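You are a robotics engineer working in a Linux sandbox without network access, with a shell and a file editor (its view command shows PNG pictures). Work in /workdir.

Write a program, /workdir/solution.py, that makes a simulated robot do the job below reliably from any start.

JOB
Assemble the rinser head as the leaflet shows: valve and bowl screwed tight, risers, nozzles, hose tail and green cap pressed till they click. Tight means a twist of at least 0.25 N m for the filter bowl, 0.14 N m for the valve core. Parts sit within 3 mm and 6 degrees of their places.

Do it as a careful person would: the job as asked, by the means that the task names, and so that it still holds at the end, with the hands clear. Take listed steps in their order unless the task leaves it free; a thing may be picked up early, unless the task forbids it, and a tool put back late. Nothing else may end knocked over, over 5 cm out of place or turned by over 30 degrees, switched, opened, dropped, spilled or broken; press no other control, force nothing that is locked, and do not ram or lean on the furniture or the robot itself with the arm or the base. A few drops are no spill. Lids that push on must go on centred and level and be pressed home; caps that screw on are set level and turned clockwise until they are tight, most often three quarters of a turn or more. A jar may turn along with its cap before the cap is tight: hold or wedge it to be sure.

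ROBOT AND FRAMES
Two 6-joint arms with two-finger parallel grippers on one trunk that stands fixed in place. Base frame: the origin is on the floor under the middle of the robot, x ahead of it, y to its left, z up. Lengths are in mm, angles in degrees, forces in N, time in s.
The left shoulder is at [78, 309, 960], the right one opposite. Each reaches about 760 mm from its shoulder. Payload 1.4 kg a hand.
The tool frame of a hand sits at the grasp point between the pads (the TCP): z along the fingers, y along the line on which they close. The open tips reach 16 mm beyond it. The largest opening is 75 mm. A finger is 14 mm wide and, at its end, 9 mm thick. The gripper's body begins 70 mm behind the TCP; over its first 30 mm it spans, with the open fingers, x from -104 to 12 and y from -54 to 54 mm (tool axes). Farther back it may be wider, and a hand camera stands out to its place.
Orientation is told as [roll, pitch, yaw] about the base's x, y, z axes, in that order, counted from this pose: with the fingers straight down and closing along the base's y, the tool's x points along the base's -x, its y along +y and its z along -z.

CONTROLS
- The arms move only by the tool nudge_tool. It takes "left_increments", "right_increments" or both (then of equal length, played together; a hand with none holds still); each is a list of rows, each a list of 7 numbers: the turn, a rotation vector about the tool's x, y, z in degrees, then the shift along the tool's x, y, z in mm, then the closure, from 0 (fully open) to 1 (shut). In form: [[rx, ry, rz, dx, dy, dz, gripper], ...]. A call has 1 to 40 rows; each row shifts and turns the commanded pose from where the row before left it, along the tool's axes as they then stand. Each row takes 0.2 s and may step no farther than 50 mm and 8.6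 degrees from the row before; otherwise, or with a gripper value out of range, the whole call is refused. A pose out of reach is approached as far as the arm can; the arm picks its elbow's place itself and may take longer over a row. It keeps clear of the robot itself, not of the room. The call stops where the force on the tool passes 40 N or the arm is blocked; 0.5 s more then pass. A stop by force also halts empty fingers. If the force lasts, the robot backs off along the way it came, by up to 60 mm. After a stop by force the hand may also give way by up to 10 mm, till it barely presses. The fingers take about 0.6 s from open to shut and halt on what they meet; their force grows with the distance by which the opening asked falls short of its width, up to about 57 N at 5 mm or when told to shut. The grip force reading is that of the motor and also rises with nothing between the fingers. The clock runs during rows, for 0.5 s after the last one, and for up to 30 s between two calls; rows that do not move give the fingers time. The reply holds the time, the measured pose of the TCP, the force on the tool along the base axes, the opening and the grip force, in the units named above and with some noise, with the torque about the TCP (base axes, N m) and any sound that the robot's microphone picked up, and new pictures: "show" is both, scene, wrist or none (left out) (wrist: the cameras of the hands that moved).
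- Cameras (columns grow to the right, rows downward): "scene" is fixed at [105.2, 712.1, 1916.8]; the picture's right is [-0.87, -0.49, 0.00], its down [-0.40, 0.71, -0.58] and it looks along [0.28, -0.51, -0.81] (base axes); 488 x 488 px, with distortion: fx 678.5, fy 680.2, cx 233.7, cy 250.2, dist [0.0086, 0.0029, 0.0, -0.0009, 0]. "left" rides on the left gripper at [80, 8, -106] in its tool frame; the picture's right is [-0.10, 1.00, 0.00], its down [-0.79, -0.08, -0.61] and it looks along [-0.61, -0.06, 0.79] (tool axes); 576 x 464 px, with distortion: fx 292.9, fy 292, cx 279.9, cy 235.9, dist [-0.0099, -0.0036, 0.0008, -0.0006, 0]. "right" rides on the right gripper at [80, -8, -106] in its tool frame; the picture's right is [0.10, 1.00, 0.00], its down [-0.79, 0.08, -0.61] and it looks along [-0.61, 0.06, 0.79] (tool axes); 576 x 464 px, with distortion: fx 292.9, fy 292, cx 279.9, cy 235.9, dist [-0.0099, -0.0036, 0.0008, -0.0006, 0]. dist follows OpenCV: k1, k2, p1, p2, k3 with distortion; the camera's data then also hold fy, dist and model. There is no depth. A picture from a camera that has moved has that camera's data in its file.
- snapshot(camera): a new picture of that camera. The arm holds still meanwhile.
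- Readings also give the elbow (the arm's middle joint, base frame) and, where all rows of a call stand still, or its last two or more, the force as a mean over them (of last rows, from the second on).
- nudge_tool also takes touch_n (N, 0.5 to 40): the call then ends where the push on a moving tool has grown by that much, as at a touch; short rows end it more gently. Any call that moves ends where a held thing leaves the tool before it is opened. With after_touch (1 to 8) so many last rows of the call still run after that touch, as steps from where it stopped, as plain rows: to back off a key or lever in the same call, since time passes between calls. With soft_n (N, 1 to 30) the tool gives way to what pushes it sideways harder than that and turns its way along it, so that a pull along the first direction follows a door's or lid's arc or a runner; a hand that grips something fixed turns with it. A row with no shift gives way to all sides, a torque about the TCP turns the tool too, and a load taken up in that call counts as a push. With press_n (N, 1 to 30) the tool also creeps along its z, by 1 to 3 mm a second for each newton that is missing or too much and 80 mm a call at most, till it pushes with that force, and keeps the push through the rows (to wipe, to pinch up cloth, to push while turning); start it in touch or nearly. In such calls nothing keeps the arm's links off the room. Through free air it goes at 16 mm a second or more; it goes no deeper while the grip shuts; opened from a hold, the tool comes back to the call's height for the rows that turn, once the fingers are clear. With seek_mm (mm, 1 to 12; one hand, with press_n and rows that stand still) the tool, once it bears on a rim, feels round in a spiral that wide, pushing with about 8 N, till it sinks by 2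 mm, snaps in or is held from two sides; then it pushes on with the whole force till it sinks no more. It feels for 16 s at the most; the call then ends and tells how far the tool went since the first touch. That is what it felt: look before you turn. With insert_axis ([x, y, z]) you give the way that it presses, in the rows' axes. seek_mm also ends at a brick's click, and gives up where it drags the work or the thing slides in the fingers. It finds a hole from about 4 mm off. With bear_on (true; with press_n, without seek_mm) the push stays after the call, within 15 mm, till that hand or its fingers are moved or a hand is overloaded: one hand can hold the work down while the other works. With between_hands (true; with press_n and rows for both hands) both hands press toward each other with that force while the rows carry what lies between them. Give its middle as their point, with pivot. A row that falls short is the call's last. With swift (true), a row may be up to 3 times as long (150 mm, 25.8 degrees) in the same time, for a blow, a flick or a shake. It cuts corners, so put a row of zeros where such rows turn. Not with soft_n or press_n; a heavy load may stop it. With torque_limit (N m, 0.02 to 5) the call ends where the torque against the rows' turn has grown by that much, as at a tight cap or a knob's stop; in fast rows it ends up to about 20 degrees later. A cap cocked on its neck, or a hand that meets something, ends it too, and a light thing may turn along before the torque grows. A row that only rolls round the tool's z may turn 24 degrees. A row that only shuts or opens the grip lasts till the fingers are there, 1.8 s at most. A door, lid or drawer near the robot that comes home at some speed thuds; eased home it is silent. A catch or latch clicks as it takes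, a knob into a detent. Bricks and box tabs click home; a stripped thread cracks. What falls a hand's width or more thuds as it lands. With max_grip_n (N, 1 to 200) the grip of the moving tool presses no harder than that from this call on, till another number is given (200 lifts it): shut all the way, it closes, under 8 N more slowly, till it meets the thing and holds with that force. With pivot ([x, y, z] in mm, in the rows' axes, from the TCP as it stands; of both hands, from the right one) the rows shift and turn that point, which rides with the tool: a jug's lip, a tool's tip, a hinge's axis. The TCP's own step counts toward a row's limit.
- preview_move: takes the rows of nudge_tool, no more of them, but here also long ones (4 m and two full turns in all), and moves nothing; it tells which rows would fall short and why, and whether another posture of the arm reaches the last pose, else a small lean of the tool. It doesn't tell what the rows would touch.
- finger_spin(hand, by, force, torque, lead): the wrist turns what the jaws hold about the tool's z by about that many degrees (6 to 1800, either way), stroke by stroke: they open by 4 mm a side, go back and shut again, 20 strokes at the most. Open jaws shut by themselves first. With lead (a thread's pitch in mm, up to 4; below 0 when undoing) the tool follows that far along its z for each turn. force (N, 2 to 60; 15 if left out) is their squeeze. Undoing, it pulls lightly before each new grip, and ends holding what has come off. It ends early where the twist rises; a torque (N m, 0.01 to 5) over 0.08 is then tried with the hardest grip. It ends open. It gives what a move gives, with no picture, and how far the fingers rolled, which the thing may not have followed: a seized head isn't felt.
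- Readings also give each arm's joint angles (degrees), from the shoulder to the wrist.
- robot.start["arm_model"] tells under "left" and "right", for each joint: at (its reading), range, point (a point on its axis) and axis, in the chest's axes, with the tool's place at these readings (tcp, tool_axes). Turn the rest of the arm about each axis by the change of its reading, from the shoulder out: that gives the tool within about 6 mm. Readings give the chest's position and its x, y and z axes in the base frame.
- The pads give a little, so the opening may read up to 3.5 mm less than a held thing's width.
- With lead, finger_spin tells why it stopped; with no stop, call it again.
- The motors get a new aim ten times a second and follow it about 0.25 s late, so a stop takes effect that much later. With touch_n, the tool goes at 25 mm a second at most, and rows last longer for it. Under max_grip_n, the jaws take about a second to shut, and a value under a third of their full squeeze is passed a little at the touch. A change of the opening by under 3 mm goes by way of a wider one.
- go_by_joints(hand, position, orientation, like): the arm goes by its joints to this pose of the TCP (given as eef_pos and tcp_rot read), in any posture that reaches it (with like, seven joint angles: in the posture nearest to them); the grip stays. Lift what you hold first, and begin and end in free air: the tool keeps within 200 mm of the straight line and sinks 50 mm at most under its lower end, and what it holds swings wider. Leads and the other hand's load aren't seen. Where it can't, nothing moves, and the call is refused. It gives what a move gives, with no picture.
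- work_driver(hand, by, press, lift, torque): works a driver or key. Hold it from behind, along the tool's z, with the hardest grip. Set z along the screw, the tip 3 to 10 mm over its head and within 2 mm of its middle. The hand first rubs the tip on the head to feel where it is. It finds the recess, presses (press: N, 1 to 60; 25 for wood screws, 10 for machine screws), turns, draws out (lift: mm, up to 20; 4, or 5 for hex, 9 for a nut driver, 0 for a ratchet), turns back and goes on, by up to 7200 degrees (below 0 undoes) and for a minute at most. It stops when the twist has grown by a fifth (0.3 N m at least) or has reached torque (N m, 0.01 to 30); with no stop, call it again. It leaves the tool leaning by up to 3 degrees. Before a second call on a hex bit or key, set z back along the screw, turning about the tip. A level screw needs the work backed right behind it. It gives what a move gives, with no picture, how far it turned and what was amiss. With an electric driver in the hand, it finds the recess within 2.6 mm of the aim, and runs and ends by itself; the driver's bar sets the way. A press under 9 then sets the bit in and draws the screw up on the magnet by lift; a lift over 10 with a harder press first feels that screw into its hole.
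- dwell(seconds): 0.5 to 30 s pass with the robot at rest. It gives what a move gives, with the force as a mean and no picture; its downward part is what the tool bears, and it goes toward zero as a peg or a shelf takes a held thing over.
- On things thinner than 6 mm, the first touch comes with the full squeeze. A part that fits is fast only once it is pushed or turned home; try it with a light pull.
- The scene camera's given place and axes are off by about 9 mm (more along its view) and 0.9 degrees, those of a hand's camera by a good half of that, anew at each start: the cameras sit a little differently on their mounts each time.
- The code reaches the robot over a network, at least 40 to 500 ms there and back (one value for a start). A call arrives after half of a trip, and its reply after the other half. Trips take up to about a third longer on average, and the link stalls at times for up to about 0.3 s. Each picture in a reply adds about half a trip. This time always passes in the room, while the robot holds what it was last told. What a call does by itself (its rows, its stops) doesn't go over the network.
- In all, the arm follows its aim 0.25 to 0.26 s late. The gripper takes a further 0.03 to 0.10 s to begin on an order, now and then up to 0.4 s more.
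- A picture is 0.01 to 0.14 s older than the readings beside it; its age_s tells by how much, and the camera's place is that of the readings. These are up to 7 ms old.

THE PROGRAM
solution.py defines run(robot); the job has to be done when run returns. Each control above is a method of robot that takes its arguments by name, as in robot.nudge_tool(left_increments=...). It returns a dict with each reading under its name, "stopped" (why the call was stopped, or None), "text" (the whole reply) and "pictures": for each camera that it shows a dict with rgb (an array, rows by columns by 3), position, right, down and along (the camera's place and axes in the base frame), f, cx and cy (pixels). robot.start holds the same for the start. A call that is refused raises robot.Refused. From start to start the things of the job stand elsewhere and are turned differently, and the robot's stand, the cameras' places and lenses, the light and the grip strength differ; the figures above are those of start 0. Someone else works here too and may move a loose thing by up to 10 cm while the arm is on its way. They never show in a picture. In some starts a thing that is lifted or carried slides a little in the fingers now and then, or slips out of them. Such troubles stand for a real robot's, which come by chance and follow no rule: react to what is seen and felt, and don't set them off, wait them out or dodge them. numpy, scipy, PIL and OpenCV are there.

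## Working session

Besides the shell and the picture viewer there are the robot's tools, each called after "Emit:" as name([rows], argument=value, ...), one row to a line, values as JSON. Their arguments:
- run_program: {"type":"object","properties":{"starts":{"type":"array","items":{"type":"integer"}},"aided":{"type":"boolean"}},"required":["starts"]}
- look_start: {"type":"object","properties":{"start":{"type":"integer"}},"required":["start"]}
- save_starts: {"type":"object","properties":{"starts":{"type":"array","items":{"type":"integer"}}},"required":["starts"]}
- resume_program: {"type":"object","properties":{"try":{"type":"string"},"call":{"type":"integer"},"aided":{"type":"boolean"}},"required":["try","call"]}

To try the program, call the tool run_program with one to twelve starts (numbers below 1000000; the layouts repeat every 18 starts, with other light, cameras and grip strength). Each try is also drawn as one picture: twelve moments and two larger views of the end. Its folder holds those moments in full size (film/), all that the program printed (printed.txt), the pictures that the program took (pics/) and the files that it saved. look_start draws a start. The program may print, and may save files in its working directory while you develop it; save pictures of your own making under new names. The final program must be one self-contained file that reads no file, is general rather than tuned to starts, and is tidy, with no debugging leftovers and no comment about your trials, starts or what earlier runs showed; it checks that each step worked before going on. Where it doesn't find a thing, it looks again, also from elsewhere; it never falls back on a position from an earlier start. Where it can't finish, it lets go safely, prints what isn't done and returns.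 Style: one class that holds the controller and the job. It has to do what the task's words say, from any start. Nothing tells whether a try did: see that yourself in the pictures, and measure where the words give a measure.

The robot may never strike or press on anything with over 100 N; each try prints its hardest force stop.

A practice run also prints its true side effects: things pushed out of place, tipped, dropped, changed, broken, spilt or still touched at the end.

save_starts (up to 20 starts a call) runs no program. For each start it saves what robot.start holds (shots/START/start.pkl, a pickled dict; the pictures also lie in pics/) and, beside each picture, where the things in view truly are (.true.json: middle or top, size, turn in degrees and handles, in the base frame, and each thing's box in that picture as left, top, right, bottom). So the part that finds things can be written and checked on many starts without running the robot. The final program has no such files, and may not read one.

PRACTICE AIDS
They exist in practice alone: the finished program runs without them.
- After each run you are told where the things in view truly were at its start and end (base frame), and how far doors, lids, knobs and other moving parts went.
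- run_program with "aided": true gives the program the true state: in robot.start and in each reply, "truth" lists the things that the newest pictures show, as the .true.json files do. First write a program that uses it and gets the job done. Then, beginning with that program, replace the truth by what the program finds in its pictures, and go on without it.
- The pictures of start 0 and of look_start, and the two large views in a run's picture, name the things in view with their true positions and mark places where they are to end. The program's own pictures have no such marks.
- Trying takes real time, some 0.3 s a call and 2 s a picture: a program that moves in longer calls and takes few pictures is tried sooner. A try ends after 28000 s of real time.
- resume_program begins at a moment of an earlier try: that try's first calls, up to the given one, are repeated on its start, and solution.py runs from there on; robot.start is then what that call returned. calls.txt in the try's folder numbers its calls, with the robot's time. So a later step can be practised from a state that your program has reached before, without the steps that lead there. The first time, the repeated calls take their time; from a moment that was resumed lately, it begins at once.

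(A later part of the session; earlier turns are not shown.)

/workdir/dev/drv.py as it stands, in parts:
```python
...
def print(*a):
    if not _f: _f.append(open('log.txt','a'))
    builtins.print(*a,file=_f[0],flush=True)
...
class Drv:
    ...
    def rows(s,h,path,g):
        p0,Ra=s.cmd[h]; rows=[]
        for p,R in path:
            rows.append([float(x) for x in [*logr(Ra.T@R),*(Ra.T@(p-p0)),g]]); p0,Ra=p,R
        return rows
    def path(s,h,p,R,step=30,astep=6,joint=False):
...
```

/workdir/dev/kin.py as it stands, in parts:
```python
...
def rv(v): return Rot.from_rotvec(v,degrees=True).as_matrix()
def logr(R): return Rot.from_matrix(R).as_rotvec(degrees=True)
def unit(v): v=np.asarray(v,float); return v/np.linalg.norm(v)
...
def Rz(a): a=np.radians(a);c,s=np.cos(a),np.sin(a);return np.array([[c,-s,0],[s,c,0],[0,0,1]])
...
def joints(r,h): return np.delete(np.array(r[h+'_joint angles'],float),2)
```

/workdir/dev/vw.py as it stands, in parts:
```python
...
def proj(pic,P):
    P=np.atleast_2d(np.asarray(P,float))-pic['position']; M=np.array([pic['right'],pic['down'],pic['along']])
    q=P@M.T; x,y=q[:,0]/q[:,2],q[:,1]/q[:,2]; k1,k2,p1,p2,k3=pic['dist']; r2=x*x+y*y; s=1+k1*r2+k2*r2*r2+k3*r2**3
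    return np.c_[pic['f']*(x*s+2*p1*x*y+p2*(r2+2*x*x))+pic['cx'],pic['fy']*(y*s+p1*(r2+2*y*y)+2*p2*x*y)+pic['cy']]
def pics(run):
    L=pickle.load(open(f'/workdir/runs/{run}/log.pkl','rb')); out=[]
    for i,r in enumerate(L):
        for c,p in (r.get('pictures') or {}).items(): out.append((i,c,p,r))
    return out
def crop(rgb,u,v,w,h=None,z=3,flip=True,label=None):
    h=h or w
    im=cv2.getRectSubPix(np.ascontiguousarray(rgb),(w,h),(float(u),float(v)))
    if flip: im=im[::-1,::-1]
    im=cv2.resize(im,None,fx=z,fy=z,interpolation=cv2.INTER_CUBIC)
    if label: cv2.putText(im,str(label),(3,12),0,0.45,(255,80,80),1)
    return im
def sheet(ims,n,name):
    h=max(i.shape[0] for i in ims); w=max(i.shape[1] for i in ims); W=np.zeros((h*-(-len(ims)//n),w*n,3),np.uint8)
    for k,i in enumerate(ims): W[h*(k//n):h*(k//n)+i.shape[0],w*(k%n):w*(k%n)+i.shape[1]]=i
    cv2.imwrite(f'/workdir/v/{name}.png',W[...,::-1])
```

```bash
cd /workdir; ls -l --time-style=full-iso runs/005_start*/log.pkl runs/005_start*/solution.py | cut -c30-; head -32 runs/005_start3/log.txt | cut -c1-170; head -9 runs/005_start6/log.txt
```

```text
6467 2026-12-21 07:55:58.766480444 +0000 runs/005_start11/log.pkl
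1249 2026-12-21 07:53:08.567410511 +0000 runs/005_start11/solution.py
2132 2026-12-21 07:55:45.874480444 +0000 runs/005_start3/log.pkl
1249 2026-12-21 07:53:09.815057026 +0000 runs/005_start3/solution.py
9609 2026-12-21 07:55:55.406480444 +0000 runs/005_start6/log.pkl
1249 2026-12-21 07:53:09.944066943 +0000 runs/005_start6/solution.py
down 2.8 e [1.2 3.6 6.8] qe [0.41, -0.92, -0.21, 0.31, -0.12, 0.51] [-0.4, 1.1, 0.9]
dw 3.9 e [0.9 3.4 5.9] qe [0.39, -0.93, 0.03, 0.09, -0.12, 0.49] [0.5, 0.1, 1.6]
dw 4.9 e [0.8 3.3 5.8] qe [0.41, -0.94, 0.06, 0.07, -0.02, 0.51] [-0.4, -0.2, 1.3]
dw 5.9 e [0.7 3.3 5.7] qe [0.41, -0.96, 0.11, 0.04, -0.02, 0.51] [1.1, -0.3, 0.5]
dw 7.0 e [0.7 3.2 5.7] qe [0.4, -0.86, -0.03, 0.19, -0.03, 0.5] [0.0, 0.0, 0.7]
dw 8.1 e [0.6 3.2 5.6] qe [0.4, -0.88, 0.02, 0.15, -0.03, 0.5] [-0.3, 0.6, 0.8]
dw 11.6 e [0.5 3.1 5.4] qe [0.39, -0.89, 0.09, 0.1, -0.03, 0.49] [-0.4, 0.4, 0.8]
dw 15.2 e [0.4 3.  5.3] qe [0.37, -0.81, -0.01, 0.21, -0.04, 0.47] [0.0, 0.6, 0.7]
dw 18.7 e [0.2 2.9 5.1] qe [0.36, -0.84, 0.1, 0.14, -0.04, 0.46] [1.0, 0.1, 0.1]
[0, 0, 2] 19.5 e [0.1 2.8 3.1] qe [0.34, -0.63, 0.23, -0.11, -0.05, 0.44] [-2.8, 0.6, 0.1]
[0, 0, 2] 20.2 e [0.  2.8 1.4] qe [0.34, -0.54, 0.48, -0.45, -0.05, 0.44] [-1.6, 0.2, 0.1]
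[0, 0, 2] 21.1 e [-1.4  2.9 -0.3] qe [0.37, -0.54, 0.92, -0.69, -0.07, 0.47] [-1.0, 1.0, 1.0]
[0, 0, -2] 21.8 e [-1.1  2.8  1.4] qe [0.35, -0.58, 0.59, -0.32, -0.07, 0.45] [-1.0, -0.2, 0.2]
[0, 0, -2] 22.6 e [-1.   2.7  3.3] qe [0.34, -0.69, 0.33, 0.06, -0.07, 0.44] [-1.3, 0.9, -0.2]
[0, 0, -2] 23.3 e [-0.4  2.7  5. ] qe [0.33, -0.78, 0.04, 0.32, -0.06, 0.43] [-0.4, -0.4, 0.4]
[2, 0, 0] 24.1 e [-2.9  2.   2.7] qe [0.26, -0.9, 0.85, -0.07, -0.09, 0.36] [-2.5, -0.8, 0.8]
[2, 0, 0] 24.9 e [-2.7  2.5  1.7] qe [0.32, -0.78, 0.89, -0.23, -0.09, 0.42] [-2.0, 0.9, 0.7]
[2, 0, 0] 25.6 e [-1.8  2.5  1.4] qe [0.32, -0.86, 1.05, -0.6, -0.06, 0.42] [-2.6, -0.3, 0.0]
[-2, 0, 0] 26.4 e [0.3 2.6 1.4] qe [0.31, -0.38, 0.24, -0.27, -0.06, 0.41] [-0.5, 0.0, 0.0]
[-2, 0, 0] 27.1 e [1.8 2.5 1.1] qe [0.28, -0.03, -0.29, -0.09, -0.06, 0.38] [0.6, 0.2, 0.4]
[-2, 0, 0] 27.9 e [ 0.   2.2 -1.3] qe [0.27, 0.43, -0.36, 0.23, -0.03, 0.37] [2.2, -0.1, -0.2]
[0, 2, 0] 28.7 e [-0.2  1.  -1.3] qe [0.12, 0.36, -0.25, 0.18, -0.03, 0.12] [1.8, 0.0, 0.4]
[0, 2, 0] 29.5 e [-0.5 -0.1 -1.6] qe [-0.01, 0.3, -0.06, 0.07, -0.03, -0.11] [2.3, -0.1, -0.4]
[0, 2, 0] 30.2 e [-0.5 -1.4 -1.5] qe [-0.19, 0.26, -0.02, 0.06, -0.03, -0.19] [0.6, 0.6, -0.1]
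[0, -2, 0] 31.0 e [-0.3 -0.4 -1.6] qe [-0.06, 0.33, -0.12, 0.09, -0.03, -0.06] [0.7, -0.2, -0.3]
[0, -2, 0] 31.8 e [-0.1  0.9 -1.5] qe [0.1, 0.4, -0.26, 0.16, -0.03, 0.2] [1.4, 0.4, 0.4]
[0, -2, 0] 32.5 e [-1.1  2.1 -2.4] qe [0.27, 0.36, 0.04, 0.0, -0.04, 0.37] [1.3, 0.3, 0.1]
[29] 34.1 grip r p=[ 438.9 -257.9  847.6] e=[-1.1  2.1 -2.4] er=[ 0.   0.4 -0.1] F=[1.5, 0.4, 0.0] T=[0.02, 0.0, -0.03] gap=74.8 gf=0.0 
[30] 35.9 grip r p=[ 438.8 -258.1  847.6] e=[-1.2  1.9 -2.4] er=[ 0.   0.4 -0.2] F=[2.0, 0.6, 0.8] T=[-0.02, 0.0, -0.05] gap=50.0 gf=0.2 
[31] 37.7 grip r p=[ 438.8 -258.4  847.6] e=[-1.2  1.6 -2.4] er=[ 0.1  0.4 -0.2] F=[1.8, 0.7, -0.1] T=[0.0, -0.02, 0.01] gap=26.2 gf=0.1 
[32] 39.5 grip r p=[ 438.7 -258.7  847.5] e=[-1.3  1.3 -2.5] er=[0.1 0.4 0.2] F=[1.2, 0.5, 0.2] T=[0.0, 0.02, -0.03] gap=3.7 gf=0.1 
[33] 41.1 grip r p=[ 438.7 -258.7  847.5] e=[-1.3  1.3 -2.5] er=[0.1 0.5 0.1] F=[0.6, -0.2, -1.1] T=[0.02, 0.02, -0.03] gap=0.2 gf=40.0 
down 2.8 e [3.4 0.9 5.2] qe [-0.02, -0.49, -0.57, 0.13, -0.21, 0.08] [1.4, 1.3, 0.1]
dw 3.9 e [3.1 0.9 5. ] qe [-0.02, -0.45, -0.58, 0.2, -0.22, 0.08] [-0.1, 0.2, 1.0]
dw 5.0 e [3.1 0.9 4.9] qe [-0.02, -0.44, -0.56, 0.18, -0.22, 0.08] [0.3, -0.4, 0.7]
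dw 6.2 e [3.  0.8 4.8] qe [-0.03, -0.46, -0.51, 0.14, -0.22, 0.07] [0.6, -0.1, 0.4]
dw 7.3 e [2.9 0.8 4.7] qe [-0.03, -0.47, -0.46, 0.11, -0.22, 0.07] [-0.2, 0.7, 2.0]
dw 8.4 e [2.9 0.8 4.7] qe [-0.03, -0.47, -0.46, 0.11, -0.22, 0.07] [0.8, 0.7, 1.0]
dw 12.0 e [2.4 1.1 4.2] qe [0.02, -0.45, -0.37, 0.09, -0.23, 0.12] [0.4, 0.2, 1.4]
dw 15.6 e [2.2 1.  4. ] qe [0.02, -0.48, -0.27, 0.02, -0.23, 0.01] [0.2, -0.1, 1.0]
dw 19.1 e [2.1 1.  3.8] qe [0.01, -0.39, -0.36, 0.12, -0.24, 0.01] [-0.3, 0.2, 0.6]
```

```bash
cd /workdir; cat > /tmp/a.py <<'E'
import sys; sys.path.insert(0,'/workdir/dev')
from vw import *
ims=[];g=[]
for run in ['005_start3','005_start6','005_start11']:
  P=pics(run)
  for i,c,p,r in P:
    if r.get('tag')=='grip' and run[-1]=='3' and i in(29,31,33): g.append(p['rgb'][::-1,::-1])
    if r.get('tag')=='man' and i in(34,35):
        t=[t for t in P[0][3]['truth'] if 'manif' in t['name']][0]
        xs,ys=np.meshgrid(np.arange(-140,140,.5),np.arange(95,-95,-.5))
        W=np.stack([xs,ys,xs*0+10],-1).reshape(-1,3)@Rz(t['yaw']).T+t['centre']
        uv=proj(p,W).reshape(*xs.shape,2).astype(np.float32)
        im=cv2.remap(p['rgb'],uv[...,0],uv[...,1],cv2.INTER_LINEAR)
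        cv2.rectangle(im,(40,40),(520,340),(255,0,0))
        ims.append(im)
sheet(ims,3,'a'); sheet(g,3,'b')
E
python3 /tmp/a.py
```

```text
(no output)
```

View /workdir/v/a.png

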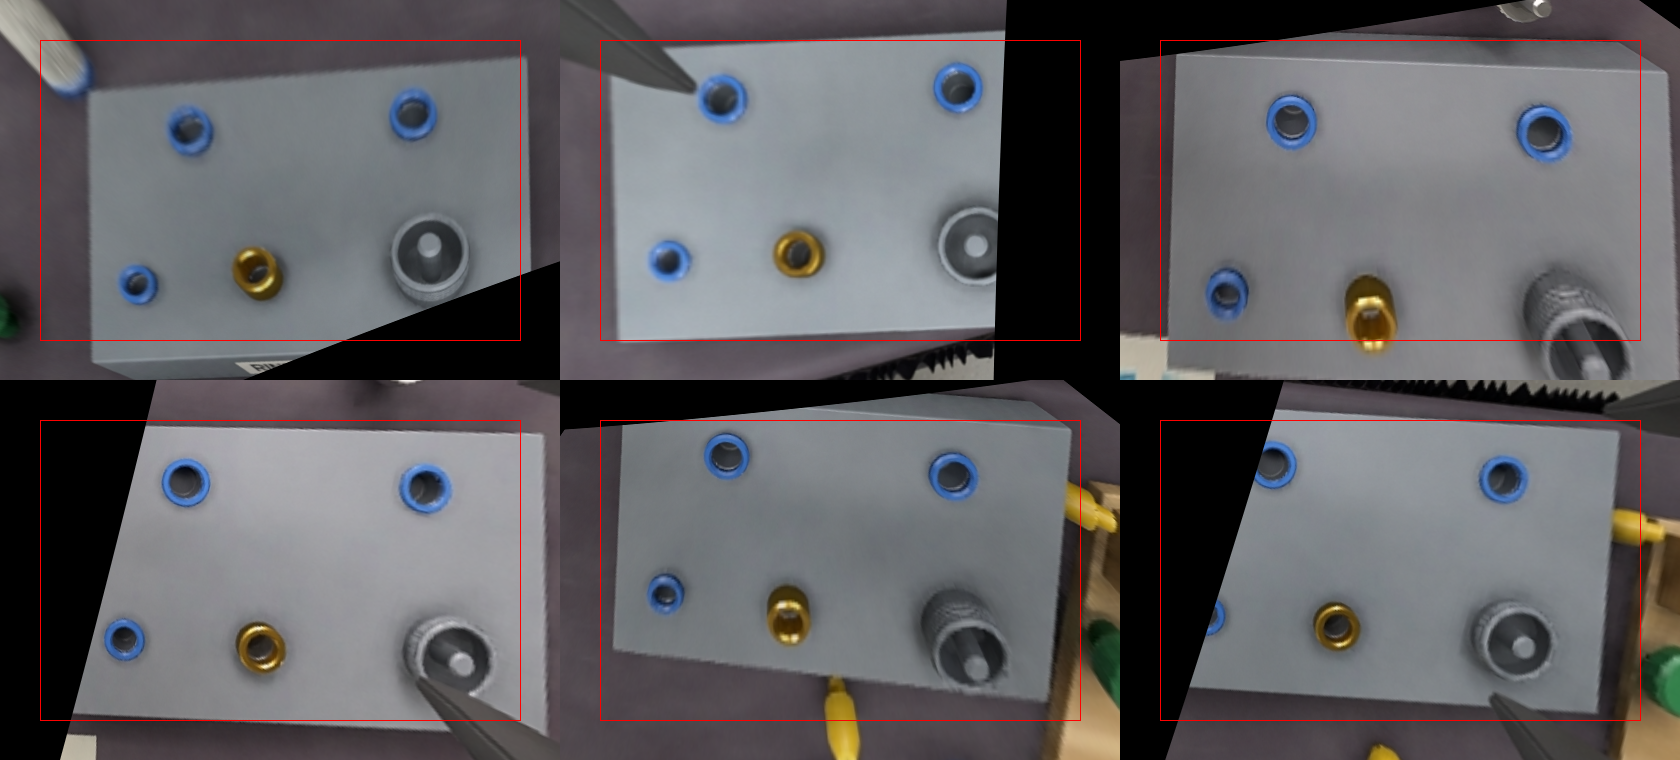

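View /workdir/v/b.png

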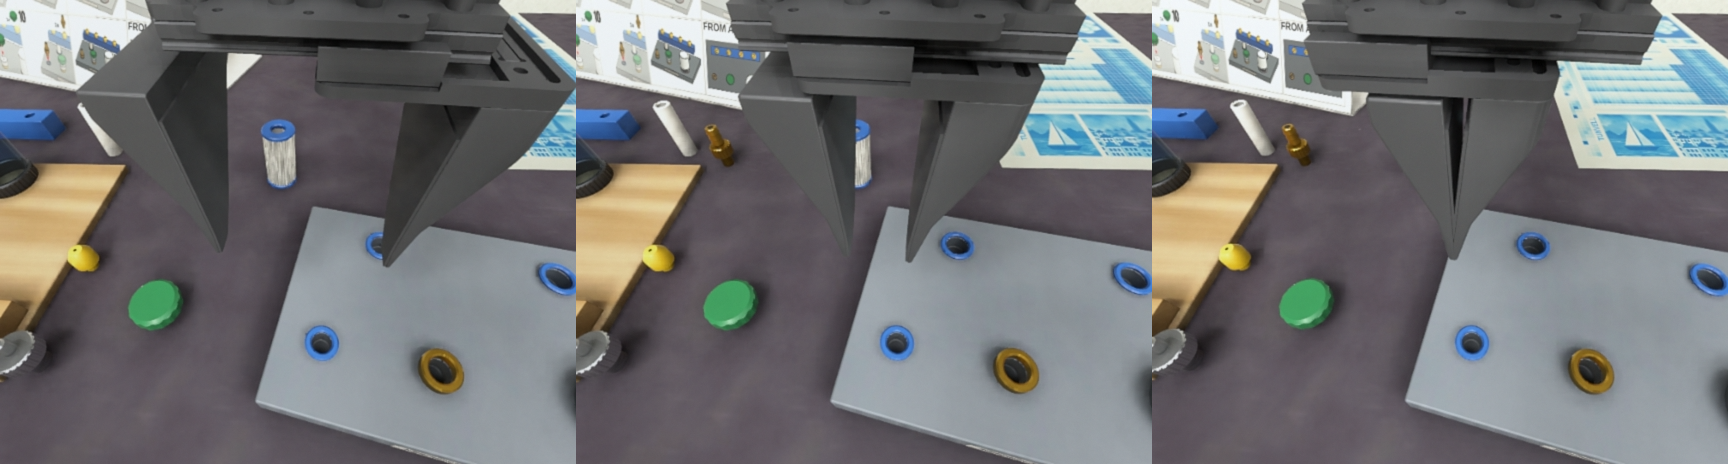

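```bash
cd /workdir; cat > dev/mfit.py <<'E'
from vw import *
from scipy.optimize import least_squares
class Cam:
    def __init__(s,pic):
        s.k=pic; M=np.array([pic['right'],pic['down'],pic['along']],float).T; u,_,vt=np.linalg.svd(M); s.R=u@vt; s.p=np.array(pic['position'],float)
        s.im=pic['rgb'].astype(np.float32)
    def pc(s,q):
        pic=s.k; x,y=q[...,0]/q[...,2],q[...,1]/q[...,2]; k1,k2,p1,p2,k3=pic['dist']; r2=np.minimum(x*x+y*y,3); a=1+k1*r2+k2*r2*r2+k3*r2**3
        return np.stack([pic['f']*(x*a+2*p1*x*y+p2*(r2+2*x*x))+pic['cx'],pic['fy']*(y*a+p1*(r2+2*y*y)+2*p2*x*y)+pic['cy']],-1)
    def sample(s,uv,im=None):
        uv=uv.astype(np.float32); return cv2.remap(s.im if im is None else im,uv[...,0],uv[...,1],cv2.INTER_CUBIC,borderMode=cv2.BORDER_REPLICATE)
PAR=dict(rx=60,ry=42,rr=12,rh=2,hx=-92,hy=-35,hr=10,vx=-22,vy=-35,vr=12,vh=6,nx=70,ny=-32,nr=18.5,nh=10,ex=0,ey=0)
def model(P,c):
    "points, tangents, outward directions, kind; manifold frame, top face z=0"
    pts=[];tan=[];kind=[]
    cor=np.array([[-120,-75],[120,-75],[120,75],[-120,75],[-120,-75.]])
    for a,b in zip(cor,cor[1:]):
        t=unit(b-a); n=np.array([t[1],-t[0]]); z=-30 if n@(c[:2]-a)>0 else 0
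        for zz in {0,z}:
          for f in np.linspace(.04,.96,24):
            pts.append([*(a+(b-a)*f),zz]); tan.append([*t,0]); kind.append(0 if z==0 else 4 if zz==0 else 5)
    for x,y,r,h,k in[(-P['rx'],P['ry'],P['rr'],P['rh'],1),(P['rx'],P['ry'],P['rr'],P['rh'],1),(P['hx'],P['hy'],P['hr'],P['rh'],1),(P['vx'],P['vy'],P['vr'],P['vh'],2),(P['nx'],P['ny'],P['nr'],P['nh'],3)]:
        for a in np.arange(24)*np.pi/12:
            n=np.array([np.cos(a),np.sin(a)]); q=np.array([x,y])+r*n
            pts.append([*q,0 if n@(c[:2]-q)>0 else h]); tan.append([-n[1],n[0],0]); kind.append(k)
    return np.array(pts),np.array(tan),np.array(kind)
def measure(cam,R,p,P,L):
    X,T,K=model(P,p); q=(X-p)@R; uv=cam.pc(q); t=cam.pc((X+T*.1-p)@R)-uv; t/=np.linalg.norm(t,axis=1)[:,None]; n=np.c_[-t[:,1],t[:,0]]
    s=np.arange(-L-2,L+2.01,.5); S=cam.sample(uv[:,None]+s[None,:,None]*n[:,None])
    r,g,b=S[...,0],S[...,1],S[...,2]; I=S.mean(-1)
    F=np.where((K==1)[:,None],(b-r)*.8,np.where((K==2)[:,None],(r-b)*.8,I))
    G=(F[:,:-2]-F[:,2:]); G[K==3]=np.abs(G[K==3]); G[K==4]=np.abs(G[K==4]); G=G[:,3:-3]; ss=s[4:-4]
    j=np.clip(G.argmax(1),1,G.shape[1]-2); i=np.arange(len(j)); a,m,c=G[i,j-1],G[i,j],G[i,j+1]
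    d=ss[j]+.5*np.clip(.5*(a-c)/np.minimum(a-2*m+c,-1e-3),-1,1)
    u,v=uv.T; fing=(v>190)&(np.abs(u-280)>55)|(v>300)
    ok=(q[:,2]>30)&(u>4)&(u<571)&(v>4)&~fing&(m>5)&(K!=5)
    return ok,uv+d[:,None]*n,n,K
def resid(cam,R,p,P,m,c):
    ok,z,n,K=m; X=model(P,c)[0]; return ((cam.pc((X-p)@R)-z)*n).sum(1)[ok]
def fit(cam,R,p,P,Ls=(14,8,4,2,2),prior=None):
    for L in Ls:
        m=measure(cam,R,p,P,L); ok,z,n,K=m; X=model(P,p)[0][ok]; z=z[ok]; n=n[ok]
        f=lambda x:np.r_[((cam.pc((X-p-x[:3])@(rv(x[3:])@R))-z)*n).sum(1),x*.02]
        o=least_squares(f,np.zeros(6),loss='cauchy',f_scale=L/6); R=rv(o.x[3:])@R; p=p+o.x[:3]
    e=o.fun[:-6]; return R,p,(np.abs(e)<.7).sum(),len(e),np.median(np.abs(e)),np.sqrt(np.diag(np.linalg.inv(o.jac.T@o.jac)))*.3
def coarse(cam,R,p,P):
    im=cam.im; bl=(im[...,2]-im[...,0]>45)&(im[...,2]>1.25*im[...,1]-5); ye=(im[...,0]-im[...,2]>35)&(im[...,0]>1.15*im[...,1])
    C=np.array([[-P['rx'],P['ry'],1],[P['rx'],P['ry'],1],[P['hx'],P['hy'],1],[P['vx'],P['vy'],3]])
    X=[];Z=[]
    for k,c in enumerate(C):
        uv=cam.pc((c-p)@R); n,l,st,ce=cv2.connectedComponentsWithStats((bl if k<3 else ye).astype(np.uint8))
        best=None
        for j in range(1,n):
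            x,y,w,h,A=st[j]; cc=np.array([x+w/2-.5,y+h/2-.5]); d=np.linalg.norm(cc-uv)
            if 40<A<1500 and max(w,h)<60 and x>0 and y>0 and x+w<576 and d<45 and(best is None or d<best[0]): best=(d,cc)
        if best: X.append(c);Z.append(best[1])
    if len(X)<3: return None
    X=np.array(X);Z=np.array(Z)
    o=least_squares(lambda x:np.r_[(cam.pc((X-p-x[:3])@(rv(x[3:])@R))-Z).ravel(),x[:3]/10,x[3:]/3],np.zeros(6))
    return rv(o.x[3:])@R,p+o.x[:3]
E
cat > /tmp/a.py <<'E'
import sys; sys.path.insert(0,'/workdir/dev')
from mfit import *
np.set_printoptions(precision=2,suppress=True,linewidth=200)
D=[]
for run in ['005_start3','005_start6','005_start11']:
  PP=pics(run); t=[t for t in PP[0][3]['truth'] if 'manif' in t['name']][0]; RM=Rz(t['yaw']); pM=np.array(t['centre'])+[0,0,10]
  for i,c,p,r in PP:
    if r.get('tag')=='man':
        cam=Cam(p); R=RM.T@cam.R; q=RM.T@(cam.p-pM); o=coarse(cam,R,q,PAR)
        if o is None: continue
        D.append([run,i,cam,*o,RM,pM,r])
P=dict(PAR); keys=list(P)[:-2]
for it in range(6):
    good=[]
    for d in D:
        R,p,n,N,e,sd=fit(d[2],d[3],d[4],P,(8,4,2,2) if it<2 else(2,2)); d[3],d[4]=R,p; d[8:]=[n,N,e,sd]
        if n>70 and n>.6*N: good.append(d)
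    # Schur-reduced step on the shape
    H=0;g=0
    for d in good:
        cam,R,p=d[2:5]; m=measure(cam,R,p,P,2); r0=resid(cam,R,p,P,m,p)
        J=[(resid(cam,R,p,{**P,k:P[k]+.01},m,p)-r0)/.01 for k in keys]
        B=[(resid(cam,rv(x[3:])@R,p+x[:3],P,m,p)-r0)/.01 for x in np.eye(6)*.01]
        w=1/np.sqrt(1+(r0/.5)**2); J=np.array(J).T*w[:,None]; B=np.array(B).T*w[:,None]; r0=r0*w
        J-=B@np.linalg.lstsq(B,J,rcond=None)[0]; H=H+J.T@J; g=g+J.T@r0
    dx=-np.linalg.solve(H+np.eye(len(keys))*1e-2,g)*1.3
    for k,x in zip(keys,dx): P[k]+=x
    print(len(D),len(good),np.median([d[10] for d in good]).round(3),{k:round(float(v),2) for k,v in P.items()})
pickle.dump((P,[(d[0],d[1],d[3],d[4],d[5],d[6],{k:v for k,v in d[7].items() if k!='pictures'},d[2].R,d[2].p,*d[8:]) for d in good]),open('/workdir/dev/man005.pkl','wb'))
E
time python3 /tmp/a.py
```

```text
114 46 0.313 {'rx': 60.12, 'ry': 43.26, 'rr': 11.96, 'rh': 2.05, 'hx': -91.41, 'hy': -35.24, 'hr': 9.95, 'vx': -22.24, 'vy': -35.38, 'vr': 11.12, 'vh': 7.04, 'nx': 69.96, 'ny': -32.17, 'nr': 18.34, 'nh': 9.97, 'ex': 0.0, 'ey': 0.0}
114 82 0.336 {'rx': 60.3, 'ry': 44.57, 'rr': 11.92, 'rh': 2.27, 'hx': -91.08, 'hy': -35.43, 'hr': 9.87, 'vx': -22.26, 'vy': -35.55, 'vr': 10.81, 'vh': 7.42, 'nx': 70.01, 'ny': -32.27, 'nr': 18.3, 'nh': 9.96, 'ex': 0.0, 'ey': 0.0}
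114 109 0.307 {'rx': 60.46, 'ry': 45.61, 'rr': 11.95, 'rh': 2.45, 'hx': -90.78, 'hy': -35.49, 'hr': 9.87, 'vx': -22.17, 'vy': -35.56, 'vr': 10.74, 'vh': 7.53, 'nx': 70.01, 'ny': -32.42, 'nr': 18.27, 'nh': 9.83, 'ex': 0.0, 'ey': 0.0}
114 114 0.246 {'rx': 60.47, 'ry': 45.97, 'rr': 11.94, 'rh': 2.64, 'hx': -90.68, 'hy': -35.39, 'hr': 9.85, 'vx': -22.18, 'vy': -35.49, 'vr': 10.73, 'vh': 7.61, 'nx': 69.86, 'ny': -32.68, 'nr': 18.22, 'nh': 9.72, 'ex': 0.0, 'ey': 0.0}
114 114 0.21 {'rx': 60.45, 'ry': 46.08, 'rr': 11.94, 'rh': 2.72, 'hx': -90.64, 'hy': -35.34, 'hr': 9.84, 'vx': -22.16, 'vy': -35.44, 'vr': 10.7, 'vh': 7.71, 'nx': 69.67, 'ny': -33.03, 'nr': 18.11, 'nh': 9.69, 'ex': 0.0, 'ey': 0.0}
114 114 0.205 {'rx': 60.44, 'ry': 46.11, 'rr': 11.95, 'rh': 2.74, 'hx': -90.61, 'hy': -35.32, 'hr': 9.85, 'vx': -22.15, 'vy': -35.42, 'vr': 10.68, 'vh': 7.78, 'nx': 69.4, 'ny': -33.44, 'nr': 17.87, 'nh': 9.82, 'ex': 0.0, 'ey': 0.0}
real	1m14.836s
user	1m9.915s
sys	0m6.025s
```

```bash
cd /workdir; cat > /tmp/a.py <<'E'
import sys; sys.path.insert(0,'/workdir/dev')
from mfit import *
np.set_printoptions(precision=2,suppress=True,linewidth=200)
P,G=pickle.load(open('/workdir/dev/man005.pkl','rb'))
PP={run:{i:p for i,c,p,r in pics(run) if c=='right'} for run in ['005_start3','005_start6','005_start11']}
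cams=[(Cam(PP[g[0]][g[1]]),g[2],g[3]) for g in G]
ims=[]
k=60.45/60
for (x,y,zs) in[(69,-35,(0,5,10,12)),(-22,-35,(0,4,8,-8)),(60,46,(0,3,-8,-16)),(-90,-35,(0,3,-8,-16))]:
  for z in zs:
    xs,ys=np.meshgrid(np.arange(-24,24,1/6),np.arange(24,-24,-1/6)); W=np.stack([xs+x,ys+y,xs*0+z],-1)*k
    acc=0;n=0
    for cam,R,p in cams:
        uv=cam.pc((W-p)@R)
        d=unit(p-W[144,144])
        if uv.min()<2 or uv[...,0].max()>573 or uv[...,1].max()>200 or d[2]<.7: continue
        s=cam.sample(uv); acc=acc+s/s.mean()*120; n+=1
    im=np.clip((acc/n-120)*1.8+120,0,255).astype(np.uint8)
    for t in range(-20,21,5): cv2.line(im,(144+6*t,141),(144+6*t,147),(255,0,0)); cv2.line(im,(141,144+6*t),(147,144+6*t),(255,0,0))
    cv2.putText(im,f'{x},{y} z={z} n={n}',(3,12),0,.45,(255,0,0)); ims.append(im)
sheet(ims[:12]+ims[13:15]+[],5,'a')
E
time python3 /tmp/a.py
```

```text
real	0m13.540s
user	0m10.928s
sys	0m2.760s
```

View /workdir/v/a.png

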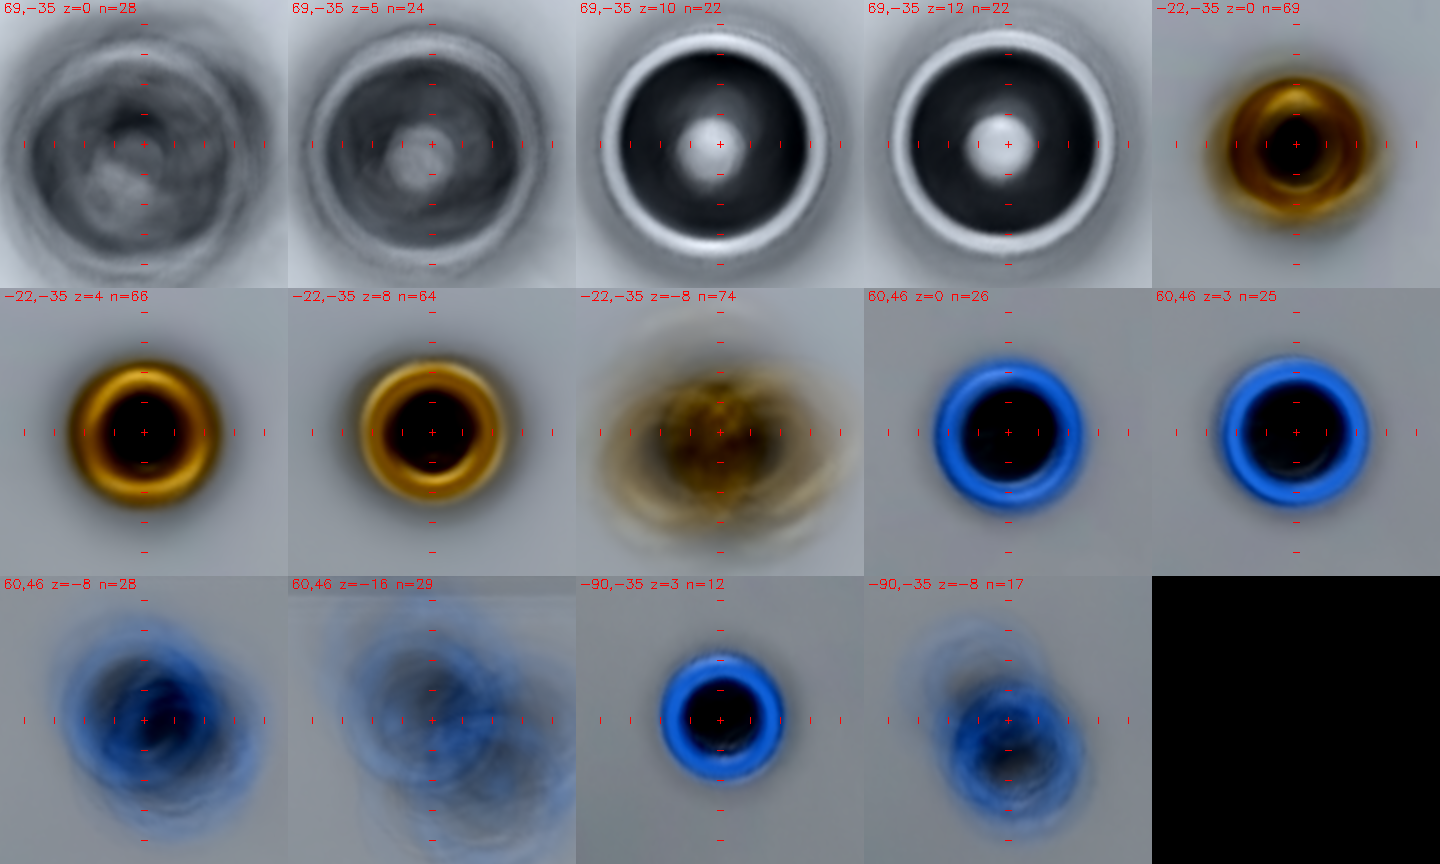

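```bash
cd /workdir; cat > /tmp/a.py <<'E'
import sys; sys.path.insert(0,'/workdir/dev')
from mfit import *
np.set_printoptions(precision=2,suppress=True,linewidth=200)
P,G=pickle.load(open('/workdir/dev/man005.pkl','rb'))
def frames(a,q):
    R=Rz(a.sg*q[0]); p=a.b+R@[20,0,0]; ax=[a.sg*np.array([0,0,1.]),R[:,1]]; pt=[a.b,p]
    R=R@Ry(q[1]); p=p+R@[0,0,L1]; ax.append(R[:,1]); pt.append(p)
    R=R@Ry(q[2]); p=p+R@[-L2B,0,L2]; ax.append(R[:,1]); pt.append(p)
    R=R@Ry(q[3]); p=p+R@[0,0,L3]; ax.append(a.sg*R[:,0]); pt.append(p)
    R=R@Rx(a.sg*(q[4]-90))@Rz(a.sg*q[5]); ax.append(a.sg*R[:,2]); pt.append(p); p=p+R@[OFF,0,L4]
    return np.array(ax),np.array(pt)+a.c,p+a.c,R
def grav(a,q):
    ax,pt,p,R=frames(a,q)
    coms=[(1,(pt[1]+pt[2])/2,1.47),(2,(pt[2]+pt[3])/2,.98),(3,(pt[3]+pt[4])/2,.47),(4,pt[4]+R[:,2]*20,.4),(5,pt[4]+R[:,2]*80,.7)]
    return np.array([sum(ax[j]@np.cross(c-pt[j],[0,0,-9.81*m]) for k,c,m in coms if k>=j)/1000 for j in range(6)])
for run in ['005_start3','005_start6','005_start11']:
    L=pickle.load(open(f'/workdir/runs/{run}/log.pkl','rb')); a=Arm('right',L[0]); rows=[]
    for g in G:
        if g[0]!=run: continue
        _,i,R,p,RM,pM,r,Rc,pc,n,N,e,sd=g
        p=p*60/60.45
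        q=joints(r,'right'); ax,pt,_,_=frames(a,q)
        Rt=RM@R; ptr=RM@p+pM
        err=np.r_[ptr-pc,logr(Rt@Rc.T)]
        J=np.array([np.r_[np.cross(ax[j],pc-pt[j])*np.pi/180,ax[j]] for j in range(6)]).T
        Rtool=rot(r['right_tcp_rot']); M=np.zeros((6,6)); M[:3,:3]=Rtool; M[3:,3:]=Rtool
        B=np.array([[1,0,0,0,0,0],[0,1,0,0,0,0],np.r_[np.cross([0,0,1],pc-pM)*np.pi/180,0,0,1]]).T
        dirn=np.sign(q-joints(L[i-1],'right'))
        rows.append((err,J,M,B,grav(a,q),dirn,q,sd))
    print(run,len(rows),'raw rms',np.sqrt(np.mean([r[0]**2 for r in rows],0)),'sd',np.median([r[7] for r in rows],0))
    W=np.array([1,1,1,4,4,4.])
    for name,f in[('off',lambda r:[]),('off+grav',lambda r:[r[1]*r[4]]),('off+grav+dir',lambda r:[r[1]*r[4],r[1]*r[5]]),('off+grav+scale',lambda r:[r[1]*r[4],r[1]*(r[6]-[0,45,70,60,90,0])/57.3]),('off+grav+sgn',lambda r:[r[1]*r[4],r[1]*np.tanh(r[4]/.05)])]:
        A=np.vstack([np.hstack([r[1],r[2],r[3],*f(r)])*W[:,None] for r in rows]); y=np.hstack([r[0]*W for r in rows])
        lam=np.r_[[.3]*6,[.2]*3,[2]*3,[2]*3,[.3]*(A.shape[1]-15)]
        x=np.linalg.solve(A.T@A+np.diag(lam**2),A.T@y); res=(y-A@x).reshape(-1,6)/W
        print(' ',name,'rms',res.std(0),'| off',x[:6],'mount',x[6:12],'ex',x[15:])
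E
time python3 /tmp/a.py
```

```text
005_start3 39 raw rms [6.15 4.75 3.57 1.5  1.31 1.9 ] sd [0.32 0.44 0.24 0.11 0.07 0.04]
  off rms [1.25 0.97 1.5  0.13 0.32 0.17] | off [-1.01 -1.1   0.37 -0.33 -1.33  2.18] mount [-2.92  3.03  2.94 -0.12  0.24 -0.02] ex []
  off+grav rms [1.23 0.83 0.9  0.12 0.29 0.17] | off [-1.03 -2.45  2.48  0.08 -1.34  2.16] mount [-2.41  2.95  5.77 -0.15  0.13 -0.01] ex [ 0.    0.13 -0.48  1.35  0.44  0.  ]
  off+grav+dir rms [1.13 0.55 0.92 0.11 0.25 0.07] | off [-1.03 -2.17  2.7  -0.25 -1.35  2.11] mount [-2.6   2.96  4.07 -0.16  0.15 -0.01] ex [ 0.    0.12 -0.49  1.08  0.18  0.   -0.15 -0.11 -0.11 -0.12 -0.05 -0.06]
  off+grav+scale rms [1.13 0.83 0.54 0.12 0.28 0.15] | off [-1.13 -2.51  4.21 -0.83 -1.34  2.1 ] mount [-2.85  3.11  2.02 -0.16  0.12 -0.02] ex [ 0.    0.09 -0.54  1.    0.2   0.   -0.6  -1.25 -1.36 -0.84 -0.12 -0.01]
  off+grav+sgn rms [1.22 0.83 0.9  0.12 0.29 0.17] | off [-1.03 -1.22  1.3   0.07 -1.34  2.17] mount [-2.41  2.95  5.75 -0.14  0.14 -0.01] ex [ 0.    0.13 -0.51  1.22  0.35  0.    0.   -1.22  1.3   0.07  0.02  0.  ]
005_start6 40 raw rms [6.09 4.89 5.26 2.08 1.87 1.38] sd [0.29 0.41 0.26 0.11 0.07 0.04]
  off rms [1.73 1.45 1.05 0.15 0.33 0.17] | off [ 0.67  0.68 -1.87  3.32  1.77 -1.22] mount [ 4.83 -2.93 -1.7  -0.33  0.01  0.1 ] ex []
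  off+grav rms [1.59 1.33 1.03 0.17 0.31 0.17] | off [ 0.66  1.15 -2.54  3.5   1.77 -1.26] mount [ 5.   -2.91 -0.51 -0.34 -0.05  0.08] ex [ 0.   -0.03  0.03  0.86 -0.38 -0.  ]
  off+grav+dir rms [1.52 1.05 0.98 0.15 0.29 0.08] | off [ 0.64  1.57 -3.13  3.31  1.76 -1.19] mount [ 4.71 -2.81 -2.58 -0.31 -0.03  0.08] ex [ 0.   -0.04  0.14  0.43 -0.83  0.   -0.19 -0.01  0.05 -0.03 -0.13 -0.02]
  off+grav+scale rms [1.42 1.04 1.11 0.16 0.29 0.19] | off [ 0.92 -0.82 -3.73  3.51  1.76 -1.17] mount [ 4.62 -3.01 -3.51 -0.3  -0.07  0.06] ex [ 0.    0.21  0.16 -0.32  1.2   0.   -1.68 -1.46  0.48 -0.4   0.7  -0.02]
  off+grav+sgn rms [1.56 1.34 1.01 0.17 0.31 0.17] | off [ 0.66  0.59 -1.34  3.49  1.77 -1.28] mount [ 4.98 -2.89 -0.56 -0.35 -0.06  0.08] ex [ 0.   -0.03  0.06  0.76 -1.24 -0.    0.    0.59 -1.34  0.06  0.19 -0.  ]
005_start11 35 raw rms [5.72 3.42 8.17 0.88 1.54 3.67] sd [0.35 0.48 0.24 0.11 0.07 0.04]
  off rms [1.02 1.04 1.32 0.16 0.26 0.17] | off [ 0.78 -0.71  0.06 -0.24  0.43 -3.92] mount [-0.88  1.37 -4.6  -0.44 -0.27 -0.11] ex []
  off+grav rms [1.01 0.85 0.93 0.17 0.23 0.17] | off [ 0.77 -2.07  0.49  0.14  0.43 -3.91] mount [-0.4   1.27 -1.66 -0.47 -0.33 -0.12] ex [ 0.    0.11 -0.12  0.99  0.25 -0.  ]
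  off+grav+dir rms [0.94 0.62 0.93 0.16 0.21 0.11] | off [ 0.75 -1.66  0.75 -0.15  0.41 -3.94] mount [-0.47  1.4  -3.47 -0.47 -0.34 -0.14] ex [ 0.    0.09 -0.14  0.74  0.27 -0.   -0.14 -0.06 -0.09 -0.08 -0.05 -0.07]
  off+grav+scale rms [0.91 0.88 0.73 0.17 0.23 0.14] | off [ 1.06 -1.96 -0.37 -0.34  0.43 -3.9 ] mount [-0.69  1.43 -4.33 -0.48 -0.34 -0.13] ex [ 0.    0.09  0.2  -0.16  0.25 -0.   -0.7  -0.67 -0.82 -1.33 -0.08 -0.03]
  off+grav+sgn rms [0.99 0.85 0.94 0.17 0.23 0.17] | off [ 0.77 -1.03  0.36  0.13  0.43 -3.91] mount [-0.38  1.28 -1.69 -0.48 -0.32 -0.12] ex [ 0.    0.11 -0.16  0.89  0.01 -0.    0.   -1.03  0.36  0.05  0.03 -0.  ]
real	0m0.877s
user	0m0.915s
sys	0m0.144s
```

```bash
cd /workdir; cat > /tmp/a.py <<'E'
import sys; sys.path.insert(0,'/workdir/dev')
from vw import *
ims=[]
for run in ['005_start11']:
  P=pics(run)
  A=np.array([p['rgb'] for i,c,p,r in P if r.get('tag')=='man']).astype(np.float32)
  m=A.mean(0)
  im=np.clip(m*2.0-40,0,255).astype(np.uint8)[190:400,:]
  im=cv2.resize(im,None,fx=3,fy=3,interpolation=cv2.INTER_CUBIC)
  for u in range(0,576,20): cv2.line(im,(u*3+1,0),(u*3+1,8),(255,0,0)); cv2.putText(im,str(u),(u*3-10,20),0,.35,(255,0,0))
  for v in range(200,400,20): cv2.line(im,(0,(v-190)*3+1),(8,(v-190)*3+1),(255,0,0)); cv2.putText(im,str(v),(10,(v-190)*3+4),0,.35,(255,0,0))
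  ims.append(im)
  t=[]
  for i,c,p,r in P:
    if r.get('tag')=='grip' and i in(31,33): t.append(crop(np.clip(p['rgb']*1.7,0,255).astype(np.uint8),280,235,144,90,z=6,flip=False))
  ims.append(np.hstack(t))
  k=p; print(k['f'],k['fy'],k['cx'],k['cy'])
cv2.imwrite('/workdir/v/a.png',np.vstack(ims)[...,::-1])
E
python3 /tmp/a.py
```

```text
292.9 292.0 279.9 235.9
```

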